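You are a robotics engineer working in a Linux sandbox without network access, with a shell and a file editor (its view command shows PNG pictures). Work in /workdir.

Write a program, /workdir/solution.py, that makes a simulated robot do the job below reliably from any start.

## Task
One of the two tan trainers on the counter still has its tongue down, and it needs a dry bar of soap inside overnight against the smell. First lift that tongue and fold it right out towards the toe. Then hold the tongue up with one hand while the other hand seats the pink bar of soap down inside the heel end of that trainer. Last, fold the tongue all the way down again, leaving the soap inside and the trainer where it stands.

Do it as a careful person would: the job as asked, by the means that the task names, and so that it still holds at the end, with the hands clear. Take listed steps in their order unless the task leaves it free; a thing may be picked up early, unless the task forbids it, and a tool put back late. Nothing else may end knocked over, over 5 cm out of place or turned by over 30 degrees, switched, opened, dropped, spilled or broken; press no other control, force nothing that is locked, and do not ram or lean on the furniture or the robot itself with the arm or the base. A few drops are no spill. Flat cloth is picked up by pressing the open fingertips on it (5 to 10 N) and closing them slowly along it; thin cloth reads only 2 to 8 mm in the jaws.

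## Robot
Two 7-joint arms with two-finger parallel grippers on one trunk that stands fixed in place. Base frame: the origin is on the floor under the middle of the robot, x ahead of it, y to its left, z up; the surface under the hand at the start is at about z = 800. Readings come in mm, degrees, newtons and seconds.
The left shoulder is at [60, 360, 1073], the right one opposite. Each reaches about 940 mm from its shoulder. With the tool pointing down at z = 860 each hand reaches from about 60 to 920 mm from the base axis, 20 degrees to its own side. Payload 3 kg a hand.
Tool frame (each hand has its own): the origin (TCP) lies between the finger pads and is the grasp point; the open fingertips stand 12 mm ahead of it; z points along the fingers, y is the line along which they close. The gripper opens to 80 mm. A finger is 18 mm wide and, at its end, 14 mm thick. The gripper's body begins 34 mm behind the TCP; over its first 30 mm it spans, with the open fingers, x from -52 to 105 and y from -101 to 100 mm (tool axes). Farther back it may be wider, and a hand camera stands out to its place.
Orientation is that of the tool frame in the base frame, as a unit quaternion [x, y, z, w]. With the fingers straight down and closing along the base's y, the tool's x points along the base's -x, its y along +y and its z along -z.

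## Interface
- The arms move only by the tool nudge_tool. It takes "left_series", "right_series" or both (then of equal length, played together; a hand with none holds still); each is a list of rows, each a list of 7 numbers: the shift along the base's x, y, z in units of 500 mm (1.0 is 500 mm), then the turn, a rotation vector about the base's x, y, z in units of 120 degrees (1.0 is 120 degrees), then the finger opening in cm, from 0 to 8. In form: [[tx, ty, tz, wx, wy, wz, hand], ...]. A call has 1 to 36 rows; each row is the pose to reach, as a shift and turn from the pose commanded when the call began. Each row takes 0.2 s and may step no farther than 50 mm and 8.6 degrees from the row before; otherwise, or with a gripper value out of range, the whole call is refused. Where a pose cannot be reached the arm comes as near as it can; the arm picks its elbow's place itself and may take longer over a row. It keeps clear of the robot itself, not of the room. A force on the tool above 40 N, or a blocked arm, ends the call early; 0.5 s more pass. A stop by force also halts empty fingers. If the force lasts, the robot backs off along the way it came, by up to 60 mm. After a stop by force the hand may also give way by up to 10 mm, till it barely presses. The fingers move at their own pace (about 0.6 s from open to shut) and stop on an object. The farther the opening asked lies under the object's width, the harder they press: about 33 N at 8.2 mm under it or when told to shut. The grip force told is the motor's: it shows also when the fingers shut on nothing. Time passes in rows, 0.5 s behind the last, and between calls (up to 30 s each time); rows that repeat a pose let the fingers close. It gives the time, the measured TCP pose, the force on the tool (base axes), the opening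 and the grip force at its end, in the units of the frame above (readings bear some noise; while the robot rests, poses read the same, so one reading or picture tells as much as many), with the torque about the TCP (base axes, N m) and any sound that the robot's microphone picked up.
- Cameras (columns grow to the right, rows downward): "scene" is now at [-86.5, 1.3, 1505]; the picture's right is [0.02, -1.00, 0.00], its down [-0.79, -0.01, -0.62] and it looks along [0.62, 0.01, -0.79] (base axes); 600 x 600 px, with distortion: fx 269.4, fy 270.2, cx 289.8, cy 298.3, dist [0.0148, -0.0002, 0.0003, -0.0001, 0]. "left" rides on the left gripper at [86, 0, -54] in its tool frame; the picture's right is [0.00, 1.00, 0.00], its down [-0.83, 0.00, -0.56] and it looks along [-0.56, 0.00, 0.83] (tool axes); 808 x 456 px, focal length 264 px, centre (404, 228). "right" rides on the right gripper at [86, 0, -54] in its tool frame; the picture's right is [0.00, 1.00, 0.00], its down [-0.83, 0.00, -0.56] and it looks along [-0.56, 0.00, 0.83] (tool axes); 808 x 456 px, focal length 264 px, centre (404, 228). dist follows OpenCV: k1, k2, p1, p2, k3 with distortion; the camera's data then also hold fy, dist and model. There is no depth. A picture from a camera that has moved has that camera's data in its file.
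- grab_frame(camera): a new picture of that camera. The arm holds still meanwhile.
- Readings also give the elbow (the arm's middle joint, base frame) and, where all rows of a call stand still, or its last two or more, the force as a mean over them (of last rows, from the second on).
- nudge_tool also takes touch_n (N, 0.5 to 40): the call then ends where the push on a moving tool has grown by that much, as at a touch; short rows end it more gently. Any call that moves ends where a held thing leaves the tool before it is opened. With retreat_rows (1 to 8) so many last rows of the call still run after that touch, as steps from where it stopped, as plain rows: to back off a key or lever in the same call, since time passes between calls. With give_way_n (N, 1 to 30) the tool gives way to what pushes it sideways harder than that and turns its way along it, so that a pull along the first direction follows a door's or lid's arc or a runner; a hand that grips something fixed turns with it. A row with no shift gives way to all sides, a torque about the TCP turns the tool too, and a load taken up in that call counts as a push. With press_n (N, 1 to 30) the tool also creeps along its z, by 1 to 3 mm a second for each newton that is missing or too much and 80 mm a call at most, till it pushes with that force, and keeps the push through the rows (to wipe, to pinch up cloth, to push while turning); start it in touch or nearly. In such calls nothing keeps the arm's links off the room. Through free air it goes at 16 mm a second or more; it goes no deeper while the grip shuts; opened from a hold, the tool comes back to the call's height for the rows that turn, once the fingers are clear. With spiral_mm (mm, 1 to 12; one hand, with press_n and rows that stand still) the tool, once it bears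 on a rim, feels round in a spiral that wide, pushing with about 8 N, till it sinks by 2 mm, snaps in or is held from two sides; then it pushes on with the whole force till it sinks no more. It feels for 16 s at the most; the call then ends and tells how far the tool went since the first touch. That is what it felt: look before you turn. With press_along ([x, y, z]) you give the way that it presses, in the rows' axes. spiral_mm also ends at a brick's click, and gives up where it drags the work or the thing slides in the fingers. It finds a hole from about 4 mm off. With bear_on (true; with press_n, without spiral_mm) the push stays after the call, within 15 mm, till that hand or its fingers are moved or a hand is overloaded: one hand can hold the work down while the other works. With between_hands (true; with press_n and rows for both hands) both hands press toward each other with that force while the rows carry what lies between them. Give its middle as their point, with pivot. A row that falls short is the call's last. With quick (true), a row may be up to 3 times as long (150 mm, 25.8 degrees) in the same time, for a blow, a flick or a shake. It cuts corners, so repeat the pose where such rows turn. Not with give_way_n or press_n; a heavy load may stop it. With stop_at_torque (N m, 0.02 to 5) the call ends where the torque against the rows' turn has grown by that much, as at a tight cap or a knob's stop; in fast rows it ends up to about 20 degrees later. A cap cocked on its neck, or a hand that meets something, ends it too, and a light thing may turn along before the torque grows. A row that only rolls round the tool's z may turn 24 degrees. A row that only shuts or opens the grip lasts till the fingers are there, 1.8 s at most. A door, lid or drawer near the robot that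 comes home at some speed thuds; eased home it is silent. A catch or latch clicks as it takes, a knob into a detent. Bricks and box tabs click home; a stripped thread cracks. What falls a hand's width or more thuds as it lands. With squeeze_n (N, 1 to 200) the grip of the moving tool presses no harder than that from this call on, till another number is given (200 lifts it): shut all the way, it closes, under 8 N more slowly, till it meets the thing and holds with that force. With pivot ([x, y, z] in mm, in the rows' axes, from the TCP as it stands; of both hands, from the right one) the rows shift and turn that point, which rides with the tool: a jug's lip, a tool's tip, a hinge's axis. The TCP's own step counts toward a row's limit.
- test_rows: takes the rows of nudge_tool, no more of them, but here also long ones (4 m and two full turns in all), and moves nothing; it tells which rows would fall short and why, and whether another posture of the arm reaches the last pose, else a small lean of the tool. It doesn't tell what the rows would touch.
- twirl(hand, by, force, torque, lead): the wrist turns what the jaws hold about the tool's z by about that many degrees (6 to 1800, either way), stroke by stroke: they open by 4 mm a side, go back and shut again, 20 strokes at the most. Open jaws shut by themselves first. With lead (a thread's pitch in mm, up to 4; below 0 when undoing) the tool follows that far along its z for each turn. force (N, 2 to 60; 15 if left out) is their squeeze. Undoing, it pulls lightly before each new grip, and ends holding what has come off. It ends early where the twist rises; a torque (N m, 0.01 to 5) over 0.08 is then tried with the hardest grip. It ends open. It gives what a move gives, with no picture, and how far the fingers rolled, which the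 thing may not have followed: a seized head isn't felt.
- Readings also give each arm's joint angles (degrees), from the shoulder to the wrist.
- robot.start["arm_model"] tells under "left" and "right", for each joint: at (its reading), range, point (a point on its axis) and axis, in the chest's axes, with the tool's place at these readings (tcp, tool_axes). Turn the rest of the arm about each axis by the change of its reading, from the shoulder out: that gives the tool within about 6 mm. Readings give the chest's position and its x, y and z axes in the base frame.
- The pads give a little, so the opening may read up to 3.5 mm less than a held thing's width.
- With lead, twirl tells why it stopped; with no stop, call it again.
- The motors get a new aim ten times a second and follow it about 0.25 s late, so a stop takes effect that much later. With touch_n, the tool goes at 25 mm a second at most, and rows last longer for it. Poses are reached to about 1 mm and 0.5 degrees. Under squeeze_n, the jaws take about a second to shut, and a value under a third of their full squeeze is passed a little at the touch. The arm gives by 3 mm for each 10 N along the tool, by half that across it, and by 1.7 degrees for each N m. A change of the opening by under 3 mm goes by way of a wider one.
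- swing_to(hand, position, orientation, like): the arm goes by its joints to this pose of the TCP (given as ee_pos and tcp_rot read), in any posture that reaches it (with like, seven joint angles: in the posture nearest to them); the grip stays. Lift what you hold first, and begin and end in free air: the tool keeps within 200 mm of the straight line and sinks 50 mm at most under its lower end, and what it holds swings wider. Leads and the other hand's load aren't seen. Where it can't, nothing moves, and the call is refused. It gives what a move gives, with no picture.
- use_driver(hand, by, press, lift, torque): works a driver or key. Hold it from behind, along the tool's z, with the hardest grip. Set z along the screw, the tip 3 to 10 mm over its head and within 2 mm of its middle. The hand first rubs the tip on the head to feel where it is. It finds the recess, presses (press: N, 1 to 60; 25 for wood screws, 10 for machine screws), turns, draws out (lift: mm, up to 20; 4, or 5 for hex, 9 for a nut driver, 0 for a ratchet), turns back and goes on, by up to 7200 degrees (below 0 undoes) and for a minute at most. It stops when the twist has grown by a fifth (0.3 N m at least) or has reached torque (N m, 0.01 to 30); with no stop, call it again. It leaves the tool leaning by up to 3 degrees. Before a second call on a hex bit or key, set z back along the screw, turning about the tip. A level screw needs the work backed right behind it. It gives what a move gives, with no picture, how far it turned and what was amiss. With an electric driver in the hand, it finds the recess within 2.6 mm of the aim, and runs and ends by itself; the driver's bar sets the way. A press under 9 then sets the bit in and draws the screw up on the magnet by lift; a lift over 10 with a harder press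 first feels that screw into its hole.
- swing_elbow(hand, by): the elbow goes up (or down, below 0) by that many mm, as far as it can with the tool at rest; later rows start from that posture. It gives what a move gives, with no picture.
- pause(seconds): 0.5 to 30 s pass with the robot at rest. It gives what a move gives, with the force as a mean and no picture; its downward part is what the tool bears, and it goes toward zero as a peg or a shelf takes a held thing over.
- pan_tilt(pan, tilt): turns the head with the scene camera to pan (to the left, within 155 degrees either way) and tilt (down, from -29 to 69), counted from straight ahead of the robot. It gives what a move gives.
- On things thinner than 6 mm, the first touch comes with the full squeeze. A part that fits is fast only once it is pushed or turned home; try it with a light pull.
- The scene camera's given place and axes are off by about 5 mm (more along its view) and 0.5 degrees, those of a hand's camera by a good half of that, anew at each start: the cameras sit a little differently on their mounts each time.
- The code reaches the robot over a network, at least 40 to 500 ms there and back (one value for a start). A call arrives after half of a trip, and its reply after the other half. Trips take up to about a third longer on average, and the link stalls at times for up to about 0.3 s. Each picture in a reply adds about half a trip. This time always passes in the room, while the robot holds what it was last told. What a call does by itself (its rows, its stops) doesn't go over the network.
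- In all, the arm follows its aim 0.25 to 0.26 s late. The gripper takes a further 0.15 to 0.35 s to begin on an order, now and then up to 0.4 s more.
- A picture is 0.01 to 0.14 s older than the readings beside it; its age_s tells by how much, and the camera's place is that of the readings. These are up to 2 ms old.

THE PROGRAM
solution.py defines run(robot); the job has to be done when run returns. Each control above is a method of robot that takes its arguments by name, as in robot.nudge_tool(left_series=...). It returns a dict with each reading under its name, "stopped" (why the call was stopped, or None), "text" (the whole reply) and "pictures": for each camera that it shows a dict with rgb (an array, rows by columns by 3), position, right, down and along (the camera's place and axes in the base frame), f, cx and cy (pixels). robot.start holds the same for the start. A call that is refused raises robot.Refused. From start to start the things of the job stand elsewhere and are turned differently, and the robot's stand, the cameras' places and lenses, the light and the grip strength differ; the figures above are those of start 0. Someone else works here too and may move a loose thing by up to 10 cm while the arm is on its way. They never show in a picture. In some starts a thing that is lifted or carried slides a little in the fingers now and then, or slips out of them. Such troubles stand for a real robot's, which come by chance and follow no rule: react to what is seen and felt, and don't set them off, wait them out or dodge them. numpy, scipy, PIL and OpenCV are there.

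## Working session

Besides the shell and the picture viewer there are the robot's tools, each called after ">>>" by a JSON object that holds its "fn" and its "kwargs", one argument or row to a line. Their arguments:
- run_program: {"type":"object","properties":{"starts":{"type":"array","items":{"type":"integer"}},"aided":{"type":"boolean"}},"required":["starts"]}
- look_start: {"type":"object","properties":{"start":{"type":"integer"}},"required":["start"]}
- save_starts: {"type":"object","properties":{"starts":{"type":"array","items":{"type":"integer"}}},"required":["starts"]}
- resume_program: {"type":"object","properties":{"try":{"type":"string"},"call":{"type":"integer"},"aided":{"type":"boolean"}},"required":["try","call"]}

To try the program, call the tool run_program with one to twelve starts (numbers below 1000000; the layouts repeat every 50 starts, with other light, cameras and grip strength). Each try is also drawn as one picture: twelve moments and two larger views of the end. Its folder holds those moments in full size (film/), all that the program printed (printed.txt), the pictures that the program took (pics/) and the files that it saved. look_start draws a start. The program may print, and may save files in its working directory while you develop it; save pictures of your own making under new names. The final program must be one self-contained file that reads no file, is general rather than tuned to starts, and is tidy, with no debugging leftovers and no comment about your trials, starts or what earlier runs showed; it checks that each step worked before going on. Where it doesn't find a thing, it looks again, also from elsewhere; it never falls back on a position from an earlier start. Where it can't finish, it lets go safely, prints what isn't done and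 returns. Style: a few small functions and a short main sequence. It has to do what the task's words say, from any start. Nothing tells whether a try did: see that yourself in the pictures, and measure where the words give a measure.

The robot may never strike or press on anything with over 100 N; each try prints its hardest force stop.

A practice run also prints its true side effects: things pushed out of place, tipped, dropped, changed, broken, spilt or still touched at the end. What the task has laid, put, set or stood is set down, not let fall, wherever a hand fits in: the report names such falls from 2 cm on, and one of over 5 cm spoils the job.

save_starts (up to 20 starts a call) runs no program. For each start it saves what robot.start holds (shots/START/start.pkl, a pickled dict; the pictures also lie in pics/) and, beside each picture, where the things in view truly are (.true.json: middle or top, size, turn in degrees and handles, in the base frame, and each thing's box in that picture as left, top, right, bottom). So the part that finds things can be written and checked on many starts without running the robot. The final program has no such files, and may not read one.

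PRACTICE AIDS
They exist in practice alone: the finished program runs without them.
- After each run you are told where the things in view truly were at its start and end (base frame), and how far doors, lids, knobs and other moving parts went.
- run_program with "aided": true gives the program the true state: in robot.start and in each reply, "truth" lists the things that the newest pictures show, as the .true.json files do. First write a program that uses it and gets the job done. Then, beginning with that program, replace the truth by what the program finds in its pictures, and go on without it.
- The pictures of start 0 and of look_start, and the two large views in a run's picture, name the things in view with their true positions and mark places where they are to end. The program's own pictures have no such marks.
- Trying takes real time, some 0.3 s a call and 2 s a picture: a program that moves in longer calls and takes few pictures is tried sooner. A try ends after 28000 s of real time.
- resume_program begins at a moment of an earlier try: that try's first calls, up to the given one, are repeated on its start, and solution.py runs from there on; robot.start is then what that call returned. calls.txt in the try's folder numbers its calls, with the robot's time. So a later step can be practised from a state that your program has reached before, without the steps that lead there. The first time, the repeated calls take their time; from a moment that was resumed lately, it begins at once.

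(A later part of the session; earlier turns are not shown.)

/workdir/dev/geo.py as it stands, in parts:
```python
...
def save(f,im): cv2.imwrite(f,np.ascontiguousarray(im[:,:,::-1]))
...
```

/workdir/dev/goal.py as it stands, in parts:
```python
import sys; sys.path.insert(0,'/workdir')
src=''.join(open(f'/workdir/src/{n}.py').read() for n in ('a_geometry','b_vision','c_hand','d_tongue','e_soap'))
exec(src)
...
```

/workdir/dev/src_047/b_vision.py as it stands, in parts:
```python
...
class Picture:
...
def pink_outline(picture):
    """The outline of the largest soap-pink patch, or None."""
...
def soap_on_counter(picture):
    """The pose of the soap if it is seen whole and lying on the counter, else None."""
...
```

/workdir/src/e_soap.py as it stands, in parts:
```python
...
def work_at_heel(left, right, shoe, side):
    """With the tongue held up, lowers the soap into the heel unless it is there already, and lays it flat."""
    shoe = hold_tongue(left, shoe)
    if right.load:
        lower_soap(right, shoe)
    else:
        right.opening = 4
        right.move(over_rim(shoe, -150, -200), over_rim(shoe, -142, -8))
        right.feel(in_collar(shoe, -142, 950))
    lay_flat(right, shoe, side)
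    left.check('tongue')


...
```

>>> {"fn": "run_program", "kwargs": {
  "starts": [129,130,132,134,136,137,138,139,140,141,143,144]
}}

```text
start 129: the program ran to its end; ended at 532 s after 307 calls; force stops 0; side effects: none; picture: runs/047_start129/film.png
truly, at the start (base frame, mm): right shoe tongue middle [652.0, 64.0, 904.0], turned to -0.0 degrees (shut 0.0, open 160.0); bar of soap middle [441.0, -179.0, 815.0], turned 82.0 degrees; inside of the right trainer top [645.0, 61.0, 836.0], turned 8.0 degrees; left tan trainer middle [661.0, 192.0, 861.0], turned 10.0 degrees; toothbrush middle [688.0, 338.0, 863.0], turned 51.0 degrees; left shoe tongue middle [786.0, 214.0, 892.0], turned to 159.7 degrees (shut 0.0, open 160.0); tile cleaner bottle trigger middle [847.0, -306.0, 1025.0], turned to -0.0 degrees (shut 0.0, open 20.0); right tan trainer middle [644.0, 63.0, 861.0], turned 8.0 degrees; clear plastic box middle [697.0, 336.0, 830.0], turned -78.0 degrees; bottle cap middle [904.0, 126.0, 1028.0], turned -140.0 degrees; dryer door middle [596.0, -606.0, 1022.0], turned to 0.0 degrees (shut 0.0, open 115.0); clear lid middle [696.0, 341.0, 802.0], turned -78.0 degrees; dial middle [720.0, -350.0, 848.0], turned to 0.0 degrees (shut 0.0, open 355.0); shoelace middle [582.0, -336.0, 802.0]; shoelace middle [583.0, -191.0, 802.0]; bottle cap middle [992.0, 167.0, 1118.0], turned -125.0 degrees
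truly, at the end (base frame, mm): right shoe tongue middle [654.0, 69.0, 904.0], turned to -0.0 degrees (shut 0.0, open 160.0); bar of soap middle [567.0, 48.0, 851.0], turned 179.0 degrees; inside of the right trainer top [647.0, 65.0, 836.0], turned 10.0 degrees; dryer door middle [596.0, -606.0, 1022.0], turned to 0.0 degrees (shut 0.0, open 115.0); toothbrush middle [688.0, 338.0, 863.0], turned 51.0 degrees; shoelace middle [582.0, -336.0, 802.0]
truly, parts that move: right shoe tongue turns from 0 (shut) to 160 (open) degrees: -0 at the start, -0 to 159.3 on the way, -0 at the end; left shoe tongue turns from 0 (shut) to 160 (open) degrees: 159.7 at the start, 159.7 to 159.7 on the way, 159.7 at the end; tile cleaner bottle trigger turns from 0 (shut) to 20 (open) degrees: -0 at the start, -0 to -0 on the way, -0 at the end; dryer door turns from 0 (shut) to 115 (open) degrees: 0 at the start, 0 to 0 on the way, 0 at the end; dial turns from 0 (shut) to 355 (open) degrees: 0 at the start, 0 to 0 on the way, 0 at the end; dryer heat knob turns from 0 (shut) to 90 (open) degrees: 0 at the start, 0 to 0 on the way, 0 at the end
Looking at the soap again: stopped in row 17 (left hand): the held thing left the tool; the commanded pose is now the measured one.
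Looking at the soap again: stopped in row 11 (left hand): the held thing left the tool; the commanded pose is now the measured one.
Looking at the soap again: stopped in row 7 (right hand): the arm was blocked (hand on something outside); the commanded pose is now the measured one.
Done: the soap lies in the heel and the tongue is down.

start 130: the program ran to its end; ended at 263 s after 153 calls; force stops 0; side effects: none; picture: runs/047_start130/film.png
truly, at the start (base frame, mm): right shoe tongue middle [652.0, 114.0, 904.0], turned to -0.0 degrees (shut 0.0, open 160.0); bar of soap middle [428.0, -147.0, 815.0], turned 140.0 degrees; inside of the right trainer top [645.0, 111.0, 836.0], turned 8.0 degrees; tile cleaner bottle trigger middle [847.0, -256.0, 1025.0], turned to -0.0 degrees (shut 0.0, open 20.0); toothbrush middle [688.0, 388.0, 863.0], turned 51.0 degrees; dial middle [720.0, -300.0, 848.0], turned to 0.0 degrees (shut 0.0, open 355.0); shoelace middle [583.0, -141.0, 802.0]; shoelace middle [582.0, -286.0, 802.0]; clear plastic box middle [697.0, 386.0, 830.0], turned -78.0 degrees; left tan trainer middle [661.0, 242.0, 861.0], turned 10.0 degrees; kitchen timer middle [720.0, -300.0, 817.0], turned -100.0 degrees; sponge middle [750.0, -215.0, 816.0]; left shoe tongue middle [786.0, 264.0, 892.0], turned to 159.7 degrees (shut 0.0, open 160.0); dryer door middle [596.0, -556.0, 1022.0], turned to 0.0 degrees (shut 0.0, open 115.0); clear lid middle [696.0, 391.0, 802.0], turned -78.0 degrees; tile cleaner bottle middle [860.0, -290.0, 935.0], turned -70.0 degrees
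truly, at the end (base frame, mm): right shoe tongue middle [654.0, 114.0, 904.0], turned to -0.0 degrees (shut 0.0, open 160.0); bar of soap middle [568.0, 96.0, 851.0], turned -179.0 degrees; inside of the right trainer top [647.0, 111.0, 836.0], turned 9.0 degrees; dryer door middle [596.0, -556.0, 1022.0], turned to 0.0 degrees (shut 0.0, open 115.0); toothbrush middle [688.0, 388.0, 863.0], turned 51.0 degrees; left tan trainer middle [661.0, 242.0, 861.0], turned 10.0 degrees; clear plastic box middle [697.0, 386.0, 830.0], turned -78.0 degrees
truly, parts that move: right shoe tongue turns from 0 (shut) to 160 (open) degrees: -0 at the start, -0 to 159 on the way, -0 at the end; tile cleaner bottle trigger turns from 0 (shut) to 20 (open) degrees: -0 at the start, -0 to -0 on the way, -0 at the end; dial turns from 0 (shut) to 355 (open) degrees: 0 at the start, 0 to 0 on the way, 0 at the end; left shoe tongue turns from 0 (shut) to 160 (open) degrees: 159.7 at the start, 159.7 to 159.7 on the way, 159.7 at the end; dryer door turns from 0 (shut) to 115 (open) degrees: 0 at the start, 0 to 0 on the way, 0 at the end
Done: the soap lies in the heel and the tongue is down.

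start 132: the program ran to its end; ended at 580 s after 327 calls; force stops 1, the hardest at 40 N; side effects: none; picture: runs/047_start132/film.png
truly, at the start (base frame, mm): right shoe tongue middle [702.0, 64.0, 904.0], turned to -0.0 degrees (shut 0.0, open 160.0); bar of soap middle [459.0, -113.0, 815.0], turned -165.0 degrees; inside of the right trainer top [695.0, 61.0, 836.0], turned 8.0 degrees; shoelace middle [633.0, -191.0, 802.0]; tile cleaner bottle trigger middle [897.0, -306.0, 1025.0], turned to -0.0 degrees (shut 0.0, open 20.0); shoelace middle [632.0, -336.0, 802.0]; toothbrush middle [738.0, 338.0, 863.0], turned 51.0 degrees; left tan trainer middle [711.0, 192.0, 861.0], turned 10.0 degrees; dial middle [770.0, -350.0, 848.0], turned to 0.0 degrees (shut 0.0, open 355.0); dryer door middle [646.0, -606.0, 1022.0], turned to 0.0 degrees (shut 0.0, open 115.0); left shoe tongue middle [836.0, 214.0, 892.0], turned to 159.7 degrees (shut 0.0, open 160.0)
truly, at the end (base frame, mm): right shoe tongue middle [700.0, 64.0, 904.0], turned to -0.0 degrees (shut 0.0, open 160.0); bar of soap middle [621.0, 49.0, 850.0], turned 2.0 degrees; inside of the right trainer top [693.0, 60.0, 836.0], turned 9.0 degrees; dryer door middle [646.0, -606.0, 1022.0], turned to 0.0 degrees (shut 0.0, open 115.0)
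truly, parts that move: right shoe tongue turns from 0 (shut) to 160 (open) degrees: -0 at the start, -0 to 160 on the way, -0 at the end; tile cleaner bottle trigger turns from 0 (shut) to 20 (open) degrees: -0 at the start, -0 to -0 on the way, -0 at the end; dial turns from 0 (shut) to 355 (open) degrees: 0 at the start, 0 to 0 on the way, 0 at the end; dryer door turns from 0 (shut) to 115 (open) degrees: 0 at the start, 0 to 0 on the way, 0 at the end; left shoe tongue turns from 0 (shut) to 160 (open) degrees: 159.7 at the start, 159.7 to 159.7 on the way, 159.7 at the end
Looking at the soap again: stopped in row 10 (right hand): the held thing left the tool; the commanded pose is now the measured one.
Looking at the soap again: the left hand fell short.
Looking at the soap again: stopped in row 11 (left hand): the held thing left the tool; the commanded pose is now the measured one.
Looking at the soap again: stopped in row 8 (left hand): the held thing left the tool; the commanded pose is now the measured one.
Done: the soap lies in the heel and the tongue is down.

start 134: the program ran to its end; ended at 297 s after 183 calls; force stops 0; side effects: none; picture: runs/047_start134/film.png
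truly, at the start (base frame, mm): right shoe tongue middle [702.0, 64.0, 904.0], turned to -0.0 degrees (shut 0.0, open 160.0); bar of soap middle [441.0, -104.0, 815.0], turned -50.0 degrees; inside of the right trainer top [695.0, 61.0, 836.0], turned 8.0 degrees; shoelace middle [633.0, -191.0, 802.0]; left tan trainer middle [711.0, 192.0, 861.0], turned 10.0 degrees; shoelace middle [632.0, -336.0, 802.0]; toothbrush middle [738.0, 338.0, 863.0], turned 51.0 degrees; tile cleaner bottle trigger middle [897.0, -306.0, 1025.0], turned to -0.0 degrees (shut 0.0, open 20.0); dial middle [770.0, -350.0, 848.0], turned to 0.0 degrees (shut 0.0, open 355.0); right tan trainer middle [694.0, 63.0, 861.0], turned 8.0 degrees; clear plastic box middle [747.0, 336.0, 830.0], turned -78.0 degrees; left shoe tongue middle [836.0, 214.0, 892.0], turned to 159.7 degrees (shut 0.0, open 160.0); clear lid middle [746.0, 341.0, 802.0], turned -78.0 degrees; sponge middle [800.0, -265.0, 816.0]; kitchen timer middle [770.0, -350.0, 817.0], turned -100.0 degrees; dryer door middle [646.0, -606.0, 1022.0], turned to 0.0 degrees (shut 0.0, open 115.0)
truly, at the end (base frame, mm): right shoe tongue middle [702.0, 63.0, 904.0], turned to -0.0 degrees (shut 0.0, open 160.0); bar of soap middle [619.0, 50.0, 851.0], turned -168.0 degrees; inside of the right trainer top [695.0, 59.0, 836.0], turned 6.0 degrees; dryer door middle [646.0, -606.0, 1022.0], turned to 0.0 degrees (shut 0.0, open 115.0)
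truly, parts that move: right shoe tongue turns from 0 (shut) to 160 (open) degrees: -0 at the start, -0 to 159.4 on the way, -0 at the end; tile cleaner bottle trigger turns from 0 (shut) to 20 (open) degrees: -0 at the start, -0 to -0 on the way, -0 at the end; dial turns from 0 (shut) to 355 (open) degrees: 0 at the start, 0 to 0 on the way, 0 at the end; left shoe tongue turns from 0 (shut) to 160 (open) degrees: 159.7 at the start, 159.7 to 159.7 on the way, 159.7 at the end; dryer door turns from 0 (shut) to 115 (open) degrees: 0 at the start, 0 to 0 on the way, 0 at the end
Looking at the soap again: stopped in row 11 (left hand): the held thing left the tool; the commanded pose is now the measured one.
Done: the soap lies in the heel and the tongue is down.

start 136: the program ran to its end; ended at 263 s after 157 calls; force stops 0; side effects: none; picture: runs/047_start136/film.png
truly, at the start (base frame, mm): right shoe tongue middle [652.0, 14.0, 904.0], turned to -0.0 degrees (shut 0.0, open 160.0); bar of soap middle [438.0, -133.0, 815.0], turned -85.0 degrees; inside of the right trainer top [645.0, 11.0, 836.0], turned 8.0 degrees; toothbrush middle [688.0, 288.0, 863.0], turned 51.0 degrees; clear plastic box middle [697.0, 286.0, 830.0], turned -78.0 degrees; left tan trainer middle [661.0, 142.0, 861.0], turned 10.0 degrees; left shoe tongue middle [786.0, 164.0, 892.0], turned to 159.7 degrees (shut 0.0, open 160.0); shoelace middle [583.0, -241.0, 802.0]; clear lid middle [696.0, 291.0, 802.0], turned -78.0 degrees; shoelace middle [582.0, -386.0, 802.0]; spray head middle [819.0, 583.0, 1105.0], turned to 0.0 degrees (shut -25.0, open 30.0); tile cleaner bottle trigger middle [847.0, -356.0, 1025.0], turned to -0.0 degrees (shut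 0.0, open 20.0); bottle cap middle [904.0, 76.0, 1028.0], turned -140.0 degrees; dial middle [720.0, -400.0, 848.0], turned to 0.0 degrees (shut 0.0, open 355.0); right tan trainer middle [644.0, 13.0, 861.0], turned 8.0 degrees; sponge middle [750.0, -315.0, 816.0]
truly, at the end (base frame, mm): right shoe tongue middle [653.0, 13.0, 904.0], turned to -0.0 degrees (shut 0.0, open 160.0); bar of soap middle [571.0, -4.0, 851.0], turned 2.0 degrees; inside of the right trainer top [646.0, 10.0, 836.0], turned 9.0 degrees; dryer door middle [595.0, -656.0, 1022.0], turned to 0.0 degrees (shut 0.0, open 115.0); shoelace middle [582.0, -386.0, 802.0]; dark grey rag middle [539.0, 665.0, 807.0]; toothbrush middle [688.0, 288.0, 863.0], turned 51.0 degrees
truly, parts that move: right shoe tongue turns from 0 (shut) to 160 (open) degrees: -0 at the start, -0 to 159.9 on the way, -0 at the end; left shoe tongue turns from 0 (shut) to 160 (open) degrees: 159.7 at the start, 159.7 to 159.7 on the way, 159.7 at the end; spray head turns from -25 (shut) to 30 (open) degrees: 0 at the start, 0 to 0 on the way, 0 at the end; tile cleaner bottle trigger turns from 0 (shut) to 20 (open) degrees: -0 at the start, -0 to -0 on the way, -0 at the end; dial turns from 0 (shut) to 355 (open) degrees: 0 at the start, 0 to 0 on the way, 0 at the end; dryer door turns from 0 (shut) to 115 (open) degrees: 0 at the start, 0 to 0 on the way, 0 at the end
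Done: the soap lies in the heel and the tongue is down.

start 137: the program ran to its end; ended at 281 s after 157 calls; force stops 0; side effects: none; picture: runs/047_start137/film.png
truly, at the start (base frame, mm): right shoe tongue middle [602.0, 64.0, 904.0], turned to -0.0 degrees (shut 0.0, open 160.0); bar of soap middle [378.0, -142.0, 815.0], turned -57.0 degrees; inside of the right trainer top [595.0, 61.0, 836.0], turned 8.0 degrees; tile cleaner bottle trigger middle [797.0, -306.0, 1025.0], turned to -0.0 degrees (shut 0.0, open 20.0); shoelace middle [533.0, -191.0, 802.0]; left shoe tongue middle [736.0, 214.0, 892.0], turned to 159.7 degrees (shut 0.0, open 160.0); toothbrush middle [638.0, 338.0, 863.0], turned 51.0 degrees; dial middle [670.0, -350.0, 848.0], turned to 0.0 degrees (shut 0.0, open 355.0); left tan trainer middle [611.0, 192.0, 861.0], turned 10.0 degrees; bottle cap middle [854.0, 126.0, 1028.0], turned -140.0 degrees; sponge middle [700.0, -265.0, 816.0]; shoelace middle [532.0, -336.0, 802.0]; kitchen timer middle [670.0, -350.0, 817.0], turned -100.0 degrees; clear plastic box middle [647.0, 336.0, 830.0], turned -78.0 degrees; tile cleaner bottle middle [810.0, -340.0, 935.0], turned -70.0 degrees; right tan trainer middle [594.0, 63.0, 861.0], turned 8.0 degrees
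truly, at the end (base frame, mm): right shoe tongue middle [602.0, 67.0, 904.0], turned to -0.0 degrees (shut 0.0, open 160.0); bar of soap middle [516.0, 48.0, 851.0], turned 1.0 degrees; inside of the right trainer top [595.0, 63.0, 836.0], turned 10.0 degrees; dryer door middle [546.0, -606.0, 1022.0], turned to 0.0 degrees (shut 0.0, open 115.0); toothbrush middle [638.0, 338.0, 863.0], turned 51.0 degrees; shoelace middle [532.0, -336.0, 802.0]; clear plastic box middle [647.0, 336.0, 830.0], turned -78.0 degrees; clear lid middle [646.0, 341.0, 802.0], turned -78.0 degrees; left tan trainer middle [611.0, 192.0, 861.0], turned 10.0 degrees
truly, parts that move: right shoe tongue turns from 0 (shut) to 160 (open) degrees: -0 at the start, -0 to 159.5 on the way, -0 at the end; tile cleaner bottle trigger turns from 0 (shut) to 20 (open) degrees: -0 at the start, -0 to -0 on the way, -0 at the end; left shoe tongue turns from 0 (shut) to 160 (open) degrees: 159.7 at the start, 159.7 to 159.7 on the way, 159.7 at the end; dial turns from 0 (shut) to 355 (open) degrees: 0 at the start, 0 to 0 on the way, 0 at the end; dryer door turns from 0 (shut) to 115 (open) degrees: 0 at the start, 0 to 0 on the way, 0 at the end
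Done: the soap lies in the heel and the tongue is down.

start 138: the program ran to its end; ended at 294 s after 155 calls; force stops 0; side effects: none; picture: runs/047_start138/film.png
truly, at the start (base frame, mm): right shoe tongue middle [602.0, 15.0, 904.0], turned to -0.0 degrees (shut 0.0, open 160.0); bar of soap middle [367.0, -131.0, 815.0], turned 23.0 degrees; inside of the right trainer top [595.0, 11.0, 836.0], turned 8.0 degrees; tile cleaner bottle trigger middle [797.0, -356.0, 1025.0], turned to -0.0 degrees (shut 0.0, open 20.0); toothbrush middle [638.0, 288.0, 863.0], turned 51.0 degrees; left shoe tongue middle [736.0, 164.0, 892.0], turned to 159.7 degrees (shut 0.0, open 160.0); bottle cap middle [854.0, 76.0, 1028.0], turned -140.0 degrees; bottle cap middle [942.0, 117.0, 1118.0], turned -125.0 degrees; spray switch middle [749.0, 587.0, 1125.0], turned to -0.0 degrees (shut 0.0, open 22.0); clear plastic box middle [647.0, 287.0, 830.0], turned -78.0 degrees; left tan trainer middle [611.0, 142.0, 861.0], turned 10.0 degrees; spray head middle [769.0, 583.0, 1105.0], turned to 0.0 degrees (shut -25.0, open 30.0); dial middle [670.0, -400.0, 848.0], turned to 0.0 degrees (shut 0.0, open 355.0); tile cleaner bottle middle [810.0, -390.0, 935.0], turned -70.0 degrees; clear lid middle [646.0, 291.0, 802.0], turned -78.0 degrees; dryer door middle [546.0, -656.0, 1022.0], turned to 0.0 degrees (shut 0.0, open 115.0)
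truly, at the end (base frame, mm): right shoe tongue middle [602.0, 13.0, 904.0], turned to -0.0 degrees (shut 0.0, open 160.0); bar of soap middle [520.0, -3.0, 851.0], turned 0.0 degrees; inside of the right trainer top [595.0, 9.0, 836.0], turned 9.0 degrees; dryer door middle [546.0, -656.0, 1022.0], turned to 0.0 degrees (shut 0.0, open 115.0); shoelace middle [532.0, -385.0, 802.0]; toothbrush middle [638.0, 288.0, 863.0], turned 51.0 degrees; dark grey rag middle [489.0, 665.0, 807.0]; spray head middle [769.0, 583.0, 1105.0], turned to 0.0 degrees (shut -25.0, open 30.0); clear plastic box middle [647.0, 287.0, 830.0], turned -78.0 degrees; shoelace middle [533.0, -241.0, 802.0]; clear lid middle [646.0, 291.0, 802.0], turned -78.0 degrees
truly, parts that move: right shoe tongue turns from 0 (shut) to 160 (open) degrees: -0 at the start, -0 to 160 on the way, -0 at the end; tile cleaner bottle trigger turns from 0 (shut) to 20 (open) degrees: -0 at the start, -0 to -0 on the way, -0 at the end; left shoe tongue turns from 0 (shut) to 160 (open) degrees: 159.7 at the start, 159.7 to 159.7 on the way, 159.7 at the end; spray switch turns from 0 (shut) to 22 (open) degrees: -0 at the start, -0 to -0 on the way, -0 at the end; spray head turns from -25 (shut) to 30 (open) degrees: 0 at the start, 0 to 0 on the way, 0 at the end; dial turns from 0 (shut) to 355 (open) degrees: 0 at the start, 0 to 0 on the way, 0 at the end; dryer door turns from 0 (shut) to 115 (open) degrees: 0 at the start, 0 to 0 on the way, 0 at the end
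Done: the soap lies in the heel and the tongue is down.

start 139: the program ran to its end; ended at 269 s after 155 calls; force stops 0; side effects: none; picture: runs/047_start139/film.png
truly, at the start (base frame, mm): right shoe tongue middle [652.0, 64.0, 904.0], turned to -0.0 degrees (shut 0.0, open 160.0); bar of soap middle [390.0, -65.0, 815.0], turned -68.0 degrees; inside of the right trainer top [645.0, 61.0, 836.0], turned 8.0 degrees; left tan trainer middle [661.0, 192.0, 861.0], turned 10.0 degrees; toothbrush middle [688.0, 338.0, 863.0], turned 51.0 degrees; shoelace middle [583.0, -191.0, 802.0]; tile cleaner bottle trigger middle [847.0, -306.0, 1025.0], turned to -0.0 degrees (shut 0.0, open 20.0); left shoe tongue middle [786.0, 214.0, 892.0], turned to 159.7 degrees (shut 0.0, open 160.0); right tan trainer middle [644.0, 63.0, 861.0], turned 8.0 degrees; clear plastic box middle [697.0, 336.0, 830.0], turned -78.0 degrees
truly, at the end (base frame, mm): right shoe tongue middle [652.0, 65.0, 904.0], turned to -0.0 degrees (shut 0.0, open 160.0); bar of soap middle [567.0, 51.0, 851.0], turned 2.0 degrees; inside of the right trainer top [645.0, 62.0, 836.0], turned 8.0 degrees; dryer door middle [596.0, -606.0, 1022.0], turned to 0.0 degrees (shut 0.0, open 115.0); toothbrush middle [688.0, 338.0, 863.0], turned 51.0 degrees; shoelace middle [582.0, -336.0, 802.0]
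truly, parts that move: right shoe tongue turns from 0 (shut) to 160 (open) degrees: -0 at the start, -0 to 159.7 on the way, -0 at the end; tile cleaner bottle trigger turns from 0 (shut) to 20 (open) degrees: -0 at the start, -0 to -0 on the way, -0 at the end; left shoe tongue turns from 0 (shut) to 160 (open) degrees: 159.7 at the start, 159.7 to 159.7 on the way, 159.7 at the end; dryer door turns from 0 (shut) to 115 (open) degrees: 0 at the start, 0 to 0 on the way, 0 at the end; dial turns from 0 (shut) to 355 (open) degrees: 0 at the start, 0 to 0 on the way, 0 at the end
Done: the soap lies in the heel and the tongue is down.

start 140: the program ran to its end; ended at 256 s after 155 calls; force stops 0; side effects: none; picture: runs/047_start140/film.png
truly, at the start (base frame, mm): right shoe tongue middle [602.0, 64.0, 904.0], turned to -0.0 degrees (shut 0.0, open 160.0); bar of soap middle [326.0, -74.0, 815.0], turned -55.0 degrees; inside of the right trainer top [595.0, 61.0, 836.0], turned 8.0 degrees; tile cleaner bottle trigger middle [797.0, -306.0, 1025.0], turned to -0.0 degrees (shut 0.0, open 20.0); left tan trainer middle [611.0, 192.0, 861.0], turned 10.0 degrees; left shoe tongue middle [736.0, 214.0, 892.0], turned to 159.7 degrees (shut 0.0, open 160.0); right tan trainer middle [594.0, 63.0, 861.0], turned 8.0 degrees; toothbrush middle [638.0, 338.0, 863.0], turned 51.0 degrees; tile cleaner bottle middle [810.0, -340.0, 935.0], turned -70.0 degrees; bottle cap middle [854.0, 126.0, 1028.0], turned -140.0 degrees; dial middle [670.0, -350.0, 848.0], turned to 0.0 degrees (shut 0.0, open 355.0); sponge middle [700.0, -265.0, 816.0]; shoelace middle [533.0, -191.0, 802.0]; clear plastic box middle [647.0, 336.0, 830.0],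 turned -78.0 degrees; kitchen timer middle [670.0, -350.0, 817.0], turned -100.0 degrees
truly, at the end (base frame, mm): right shoe tongue middle [600.0, 63.0, 904.0], turned to -0.0 degrees (shut 0.0, open 160.0); bar of soap middle [518.0, 49.0, 851.0], turned 2.0 degrees; inside of the right trainer top [594.0, 59.0, 836.0], turned 8.0 degrees; dryer door middle [546.0, -606.0, 1022.0], turned to 0.0 degrees (shut 0.0, open 115.0); toothbrush middle [638.0, 338.0, 863.0], turned 51.0 degrees; shoelace middle [532.0, -336.0, 802.0]; clear plastic box middle [647.0, 336.0, 830.0], turned -78.0 degrees; clear lid middle [646.0, 341.0, 802.0], turned -78.0 degrees; left tan trainer middle [611.0, 192.0, 861.0], turned 10.0 degrees
truly, parts that move: right shoe tongue turns from 0 (shut) to 160 (open) degrees: -0 at the start, -0 to 158.4 on the way, -0 at the end; tile cleaner bottle trigger turns from 0 (shut) to 20 (open) degrees: -0 at the start, -0 to -0 on the way, -0 at the end; left shoe tongue turns from 0 (shut) to 160 (open) degrees: 159.7 at the start, 159.7 to 159.7 on the way, 159.7 at the end; dial turns from 0 (shut) to 355 (open) degrees: 0 at the start, 0 to 0 on the way, 0 at the end; spray switch turns from 0 (shut) to 22 (open) degrees: -0 at the start, -0 to -0 on the way, -0 at the end; dryer door turns from 0 (shut) to 115 (open) degrees: 0 at the start, 0 to 0 on the way, 0 at the end
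Done: the soap lies in the heel and the tongue is down.

start 141: the program ran to its end; ended at 307 s after 155 calls; force stops 0; side effects: none; picture: runs/047_start141/film.png
truly, at the start (base frame, mm): right shoe tongue middle [602.0, 14.0, 904.0], turned to -0.0 degrees (shut 0.0, open 160.0); bar of soap middle [396.0, -212.0, 815.0], turned 159.0 degrees; inside of the right trainer top [595.0, 11.0, 836.0], turned 8.0 degrees; bottle cap middle [854.0, 76.0, 1028.0], turned -140.0 degrees; left shoe tongue middle [736.0, 164.0, 892.0], turned to 159.7 degrees (shut 0.0, open 160.0); bottle cap middle [942.0, 117.0, 1118.0], turned -125.0 degrees; tile cleaner bottle trigger middle [797.0, -356.0, 1025.0], turned to -0.0 degrees (shut 0.0, open 20.0); toothbrush middle [638.0, 288.0, 863.0], turned 51.0 degrees; left tan trainer middle [611.0, 142.0, 861.0], turned 10.0 degrees; shoelace middle [533.0, -241.0, 802.0]; clear plastic box middle [647.0, 286.0, 830.0], turned -78.0 degrees; right tan trainer middle [594.0, 13.0, 861.0], turned 8.0 degrees; shoe soap bottle middle [854.0, 76.0, 916.0], turned -140.0 degrees; clear lid middle [646.0, 291.0, 802.0], turned -78.0 degrees; dial middle [670.0, -400.0, 848.0], turned to 0.0 degrees (shut 0.0, open 355.0); shoelace middle [532.0, -386.0, 802.0]
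truly, at the end (base frame, mm): right shoe tongue middle [605.0, 16.0, 904.0], turned to -0.0 degrees (shut 0.0, open 160.0); bar of soap middle [519.0, -1.0, 851.0], turned 180.0 degrees; inside of the right trainer top [598.0, 12.0, 836.0], turned 8.0 degrees; dryer door middle [545.0, -656.0, 1022.0], turned to 0.0 degrees (shut 0.0, open 115.0); shoelace middle [532.0, -386.0, 802.0]; toothbrush middle [638.0, 288.0, 863.0], turned 51.0 degrees; dark grey rag middle [489.0, 665.0, 807.0]; spray head middle [769.0, 583.0, 1105.0], turned to 0.0 degrees (shut -25.0, open 30.0); clear plastic box middle [647.0, 286.0, 830.0], turned -78.0 degrees; shoelace middle [533.0, -241.0, 802.0]; clear lid middle [646.0, 291.0, 802.0], turned -78.0 degrees
truly, parts that move: right shoe tongue turns from 0 (shut) to 160 (open) degrees: -0 at the start, -0 to 159 on the way, -0 at the end; left shoe tongue turns from 0 (shut) to 160 (open) degrees: 159.7 at the start, 159.7 to 159.7 on the way, 159.7 at the end; tile cleaner bottle trigger turns from 0 (shut) to 20 (open) degrees: -0 at the start, -0 to -0 on the way, -0 at the end; dial turns from 0 (shut) to 355 (open) degrees: 0 at the start, 0 to 0 on the way, 0 at the end; spray head turns from -25 (shut) to 30 (open) degrees: 0 at the start, 0 to 0 on the way, 0 at the end; dryer door turns from 0 (shut) to 115 (open) degrees: 0 at the start, 0 to 0 on the way, 0 at the end
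Done: the soap lies in the heel and the tongue is down.

start 143: the program ran to its end; ended at 250 s after 156 calls; force stops 0; side effects: none; picture: runs/047_start143/film.png
truly, at the start (base frame, mm): right shoe tongue middle [702.0, 64.0, 904.0], turned to -0.0 degrees (shut 0.0, open 160.0); bar of soap middle [475.0, -159.0, 815.0], turned 93.0 degrees; inside of the right trainer top [695.0, 61.0, 836.0], turned 8.0 degrees; shoelace middle [633.0, -191.0, 802.0]; shoelace middle [632.0, -336.0, 802.0]; tile cleaner bottle trigger middle [897.0, -306.0, 1025.0], turned to -0.0 degrees (shut 0.0, open 20.0); toothbrush middle [738.0, 338.0, 863.0], turned 51.0 degrees; left tan trainer middle [711.0, 192.0, 861.0], turned 10.0 degrees; dial middle [770.0, -350.0, 848.0], turned to 0.0 degrees (shut 0.0, open 355.0); dryer door middle [646.0, -606.0, 1022.0], turned to 0.0 degrees (shut 0.0, open 115.0); clear plastic box middle [747.0, 336.0, 830.0], turned -78.0 degrees; kitchen timer middle [770.0, -350.0, 817.0], turned -100.0 degrees
truly, at the end (base frame, mm): right shoe tongue middle [703.0, 63.0, 904.0], turned to -0.0 degrees (shut 0.0, open 160.0); bar of soap middle [617.0, 46.0, 851.0], turned -180.0 degrees; inside of the right trainer top [696.0, 60.0, 836.0], turned 8.0 degrees; dryer door middle [646.0, -606.0, 1022.0], turned to 0.0 degrees (shut 0.0, open 115.0)
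truly, parts that move: right shoe tongue turns from 0 (shut) to 160 (open) degrees: -0 at the start, -0 to 159.8 on the way, -0 at the end; tile cleaner bottle trigger turns from 0 (shut) to 20 (open) degrees: -0 at the start, -0 to -0 on the way, -0 at the end; dial turns from 0 (shut) to 355 (open) degrees: 0 at the start, 0 to 0 on the way, 0 at the end; dryer door turns from 0 (shut) to 115 (open) degrees: 0 at the start, 0 to 0 on the way, 0 at the end; left shoe tongue turns from 0 (shut) to 160 (open) degrees: 159.7 at the start, 159.7 to 159.7 on the way, 159.7 at the end
Done: the soap lies in the heel and the tongue is down.

start 144: the program ran to its end; ended at 268 s after 165 calls; force stops 0; side effects: none; picture: runs/047_start144/film.png
truly, at the start (base frame, mm): right shoe tongue middle [652.0, 64.0, 904.0], turned to -0.0 degrees (shut 0.0, open 160.0); bar of soap middle [417.0, -165.0, 815.0], turned 125.0 degrees; inside of the right trainer top [645.0, 61.0, 836.0], turned 8.0 degrees; tile cleaner bottle trigger middle [847.0, -306.0, 1025.0], turned to -0.0 degrees (shut 0.0, open 20.0); toothbrush middle [688.0, 338.0, 863.0], turned 51.0 degrees; shoelace middle [583.0, -191.0, 802.0]; shoelace middle [582.0, -336.0, 802.0]; clear plastic box middle [697.0, 336.0, 830.0], turned -78.0 degrees; dial middle [720.0, -350.0, 848.0], turned to 0.0 degrees (shut 0.0, open 355.0); left tan trainer middle [661.0, 192.0, 861.0], turned 10.0 degrees; left shoe tongue middle [786.0, 214.0, 892.0], turned to 159.7 degrees (shut 0.0, open 160.0); sponge middle [750.0, -265.0, 816.0]; clear lid middle [696.0, 341.0, 802.0], turned -78.0 degrees; spray switch middle [799.0, 637.0, 1125.0], turned to -0.0 degrees (shut 0.0, open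 22.0); kitchen timer middle [720.0, -350.0, 817.0], turned -100.0 degrees; spray head middle [819.0, 633.0, 1105.0], turned to 0.0 degrees (shut -25.0, open 30.0)
truly, at the end (base frame, mm): right shoe tongue middle [649.0, 67.0, 904.0], turned to -0.0 degrees (shut 0.0, open 160.0); bar of soap middle [566.0, 48.0, 851.0], turned -177.0 degrees; inside of the right trainer top [643.0, 63.0, 836.0], turned 10.0 degrees; dryer door middle [596.0, -606.0, 1022.0], turned to 0.0 degrees (shut 0.0, open 115.0); toothbrush middle [688.0, 338.0, 863.0], turned 51.0 degrees; shoelace middle [582.0, -336.0, 802.0]
truly, parts that move: right shoe tongue turns from 0 (shut) to 160 (open) degrees: -0 at the start, -0 to 159.5 on the way, -0 at the end; tile cleaner bottle trigger turns from 0 (shut) to 20 (open) degrees: -0 at the start, -0 to -0 on the way, -0 at the end; dial turns from 0 (shut) to 355 (open) degrees: 0 at the start, 0 to 0 on the way, 0 at the end; left shoe tongue turns from 0 (shut) to 160 (open) degrees: 159.7 at the start, 159.7 to 159.7 on the way, 159.7 at the end; spray switch turns from 0 (shut) to 22 (open) degrees: -0 at the start, -0 to -0 on the way, -0 at the end; spray head turns from -25 (shut) to 30 (open) degrees: 0 at the start, 0 to 0 on the way, 0 at the end; dryer door turns from 0 (shut) to 115 (open) degrees: 0 at the start, 0 to 0 on the way, 0 at the end
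Done: the soap lies in the heel and the tongue is down.
```

```bash
cd /workdir; for s in 129 132; do echo == $s; awk '{printf "%s:%s:%s ", $1,$2,substr($4,1,3)}' runs/047_start$s/calls.txt | tr ' ' '\n' | grep -E 'gra|pan' | tr '\n' ' '; echo; ls runs/047_start$s/pics | grep png | wc -l; done; ls runs/047_start129/pics | head -8; ls runs/047_start129/film; cat runs/047_start129/pics/$(ls runs/047_start129/pics | grep json | sed -n 10p) | cut -c1-600
```

```text
== 129
7:10.8:pan 8:11.1:gra 10:15.9:gra 27:47.5:gra 29:49.9:gra 30:51.3:gra 35:59.1:pan 36:59.4:gra 39:64.8:gra 55:95.6:gra 56:96.8:gra 61:104.6:pan 62:104.9:gra 65:110.8:gra 81:142.2:gra 82:143.6:gra 87:152.1:pan 88:152.4:gra 89:154.1:pan 90:154.3:gra 92:158.3:gra 102:174.7:pan 103:175.0:gra 104:176.5:pan 105:176.8:gra 107:180.7:gra 115:195.9:gra 116:197.2:gra 121:205.0:pan 122:205.3:gra 123:206.8:pan 124:207.1:gra 126:211.1:gra 136:227.2:pan 137:227.4:gra 138:229.0:pan 139:229.3:gra 141:234.2:gra 151:250.4:pan 152:250.6:gra 153:252.2:pan 154:252.5:gra 156:256.4:gra 166:272.1:pan 167:272.4:gra 168:274.0:pan 169:274.3:gra 171:278.9:gra 187:308.9:pan 188:309.1:gra 191:315.1:gra 200:332.5:gra 201:332.9:gra 212:353.6:gra 220:372.7:gra 274:476.4:gra 275:477.9:gra 277:479.2:gra 293:509.4:gra 302:523.2:gra 303:524.6:gra 
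48
== 132
7:11.8:pan 8:12.1:gra 10:17.4:gra 12:19.7:gra 29:51.0:gra 31:53.4:gra 32:54.8:gra 37:62.8:pan 38:63.0:gra 41:68.1:gra 50:86.8:gra 51:87.2:gra 62:107.9:gra 85:154.0:gra 86:155.4:gra 91:164.2:pan 92:164.4:gra 101:181.1:gra 102:182.4:gra 107:190.4:pan 108:190.6:gra 111:195.2:gra 127:224.0:gra 128:225.5:gra 133:233.8:pan 134:234.0:gra 137:238.5:gra 142:247.3:pan 143:247.6:gra 145:252.5:gra 157:274.2:pan 158:274.4:gra 161:279.0:gra 166:287.0:pan 167:287.2:gra 169:291.4:gra 181:314.0:pan 182:314.2:gra 185:319.4:gra 201:348.0:gra 202:349.4:gra 207:357.6:pan 208:357.8:gra 211:362.3:gra 220:380.9:gra 221:381.3:gra 232:402.3:gra 240:421.1:gra 294:523.4:gra 295:524.8:gra 297:526.2:gra 313:557.5:gra 322:571.7:gra 323:573.1:gra 
47
000_left.json
000_left.png
000_right.json
000_right.png
000_scene.json
000_scene.png
009_scene.json
009_scene.png
00_0s.png
01_36s.png
02_65s.png
03_104s.png
04_142s.png
05_175s.png
06_219s.png
07_266s.png
08_326s.png
09_387s.png
10_458s.png
11_532s.png
{"position": [441.2, -216.9, 1028.3], "right": [-0.9926, 0.1214, 0.0029], "down": [0.1183, 0.9618, 0.2469], "along": [0.0272, 0.2454, -0.969], "f": 264.5, "cx": 404.0, "cy": 228.0, "age_s": 0.018}
```

View /workdir/runs/047_start129/film.png

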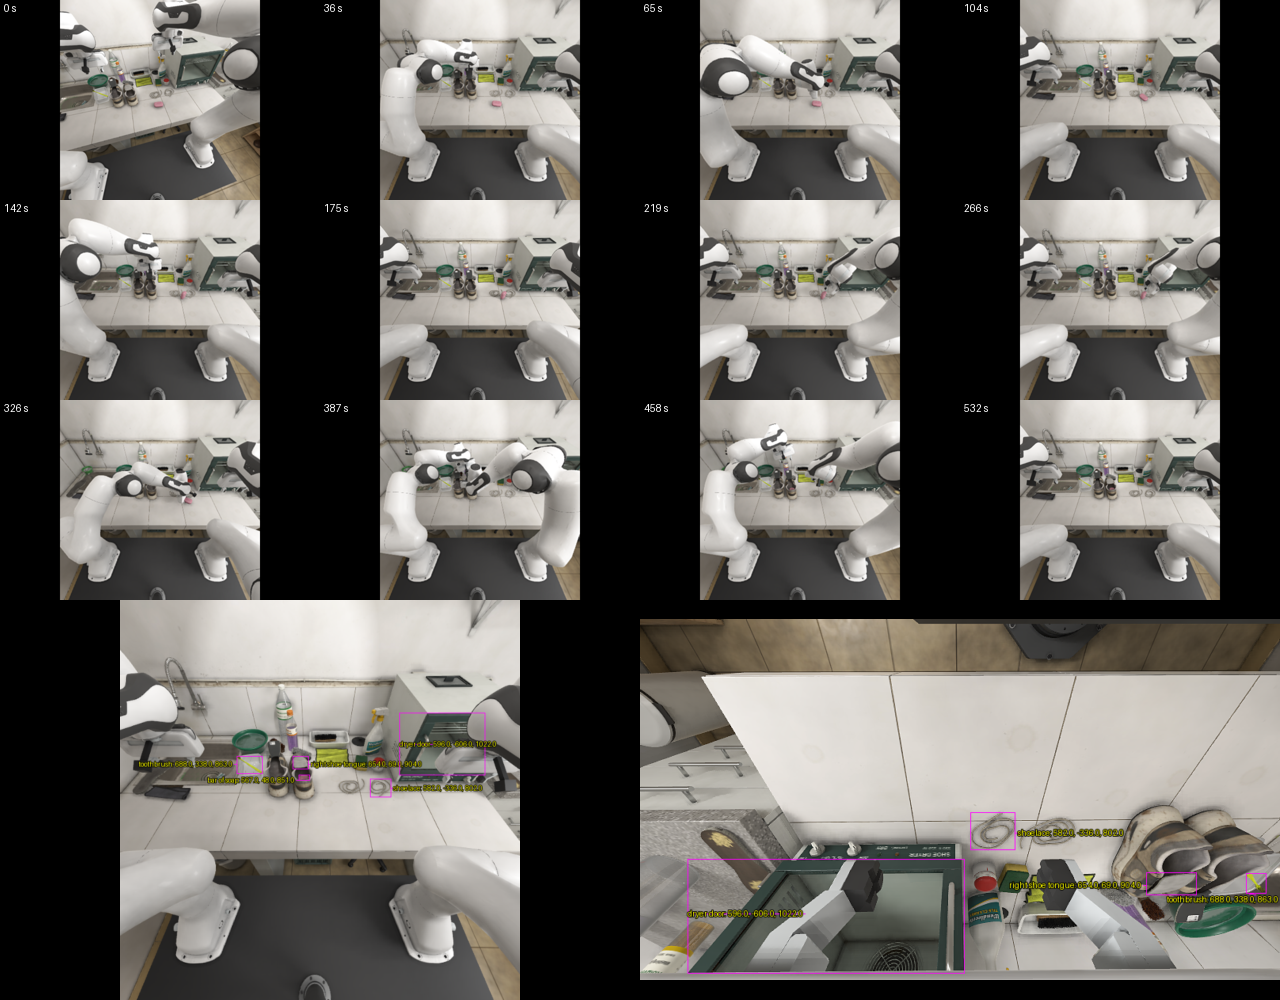

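```bash
cd /workdir && ls runs/047_start129/pics | grep png | tr '\n' ' '; cat > dev/pics.py <<'EOF'
import sys,json,glob,numpy as np
from PIL import Image
exec(''.join(open(f'/workdir/src/{n}.py').read() for n in ('a_geometry','b_vision','c_hand','d_tongue','e_soap')))
np.set_printoptions(suppress=True,precision=0)
def load(p):
    d=json.load(open(p[:-4]+'.json')); d['rgb']=np.array(Image.open(p).convert('RGB')); return d
def sheet(run,names,out='/tmp/sheet.png',cols=3,w=420):
    T=[]
    for n in names:
        p=glob.glob(f'/workdir/runs/{run}/pics/{n}*.png')[0]; d=load(p); im=d['rgb']
        if 'scene' in p: im=im[170:330,230:514]
        im=cv2.resize(im,(w,w*456//808),interpolation=cv2.INTER_CUBIC); cv2.putText(im,p.split('/')[-1][:-4],(3,14),0,.5,(255,255,0)); T.append(im)
    while len(T)%cols: T.append(T[0]*0)
    Image.fromarray(np.vstack([np.hstack(T[i:i+cols]) for i in range(0,len(T),cols)])).save(out)
def soaps(run):
    for p in sorted(glob.glob(f'/workdir/runs/{run}/pics/*.png')):
        P=Picture(load(p)); o=pink_outline(P)
        if o is None: continue
        s=soap_on_counter(P); print(p.split('/')[-1][:-4], s and (s.place[:2].round().tolist(),round(s.yaw)), end='; ')
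EOF
python - <<'EOF'
exec(open('/workdir/dev/pics.py').read())
soaps('047_start129'); print(); print(); soaps('047_start132')
EOF
```

```text
000_left.png 000_right.png 000_scene.png 009_scene.png 011_left.png 034_left.png 036_left.png 037_left.png 045_scene.png 049_left.png 069_left.png 070_left.png 078_scene.png 082_left.png 102_left.png 103_left.png 110_scene.png 112_scene.png 114_right.png 127_scene.png 129_scene.png 131_right.png 140_left.png 141_left.png 148_scene.png 150_scene.png 152_right.png 164_scene.png 166_scene.png 168_right.png 180_scene.png 182_scene.png 184_right.png 196_scene.png 198_scene.png 200_right.png 219_scene.png 222_left.png 232_left.png 233_right.png 245_left.png 254_right.png 312_left.png 313_left.png 315_left.png 332_left.png 342_left.png 343_left.png 000_left ([444.0, -174.0], 96); 000_right ([440.0, -182.0], 81); 000_scene ([446.0, -184.0], 81); 009_scene ([446.0, -183.0], -97); 045_scene ([446.0, -183.0], -97); 049_left ([437.0, -182.0], 82); 069_left None; 070_left None; 078_scene ([524.0, -261.0], -145); 082_left ([513.0, -257.0], 37); 102_left None; 103_left None; 110_scene ([553.0, -265.0], 150); 112_scene ([553.0, -265.0], 150); 114_right None; 127_scene ([552.0, -265.0], 150); 129_scene ([553.0, -265.0], 150); 131_right None; 140_left None; 141_left None; 148_scene ([552.0, -265.0], 150); 150_scene ([552.0, -265.0], 150); 152_right None; 164_scene ([553.0, -264.0], 150); 166_scene ([553.0, -264.0], 150); 168_right None; 180_scene ([552.0, -265.0], 150); 182_scene ([552.0, -265.0], 150); 184_right None; 196_scene ([552.0, -264.0], 151); 198_scene ([552.0, -264.0], 151); 200_right ([513.0, -223.0], 114); 219_scene ([485.0, -289.0], -121); 222_left ([475.0, -287.0], 58); 232_left None; 233_right None; 254_right None; 312_left None; 313_left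 None; 315_left None; 332_left None; 342_left None; 343_left None; 

000_left ([465.0, -109.0], 9); 000_right ([457.0, -116.0], 15); 000_scene ([460.0, -106.0], -165); 010_scene ([460.0, -107.0], -165); 048_scene ([460.0, -107.0], -165); 051_left ([462.0, -112.0], 16); 063_left None; 064_right None; 115_scene ([438.0, -6.0], -131); 133_scene ([438.0, -6.0], -131); 136_left ([439.0, -10.0], 51); 162_scene ([387.0, 55.0], 155); 165_left None; 172_scene ([387.0, 56.0], 157); 174_right None; 188_scene ([382.0, 55.0], 155); 191_left None; 197_scene ([382.0, 55.0], 155); 199_right None; 213_scene ([346.0, 17.0], 143); 216_left ([348.0, 12.0], -39); 241_scene ([352.0, 7.0], 137); 244_left ([355.0, 1.0], -44); 254_left None; 255_right None; 276_right None; 334_left None; 335_left None; 337_left None; 354_left None; 363_left None; 364_left None; 
```

```bash
cd /workdir && python - <<'EOF'
exec(open('/workdir/dev/pics.py').read())
sheet('047_start129',['110','114','131','152','200','219'])
sheet('047_start132',['115','136','162','165','174','191','199','213','216'],out='/tmp/sheet2.png')
EOF
```

```text
(no output)
```

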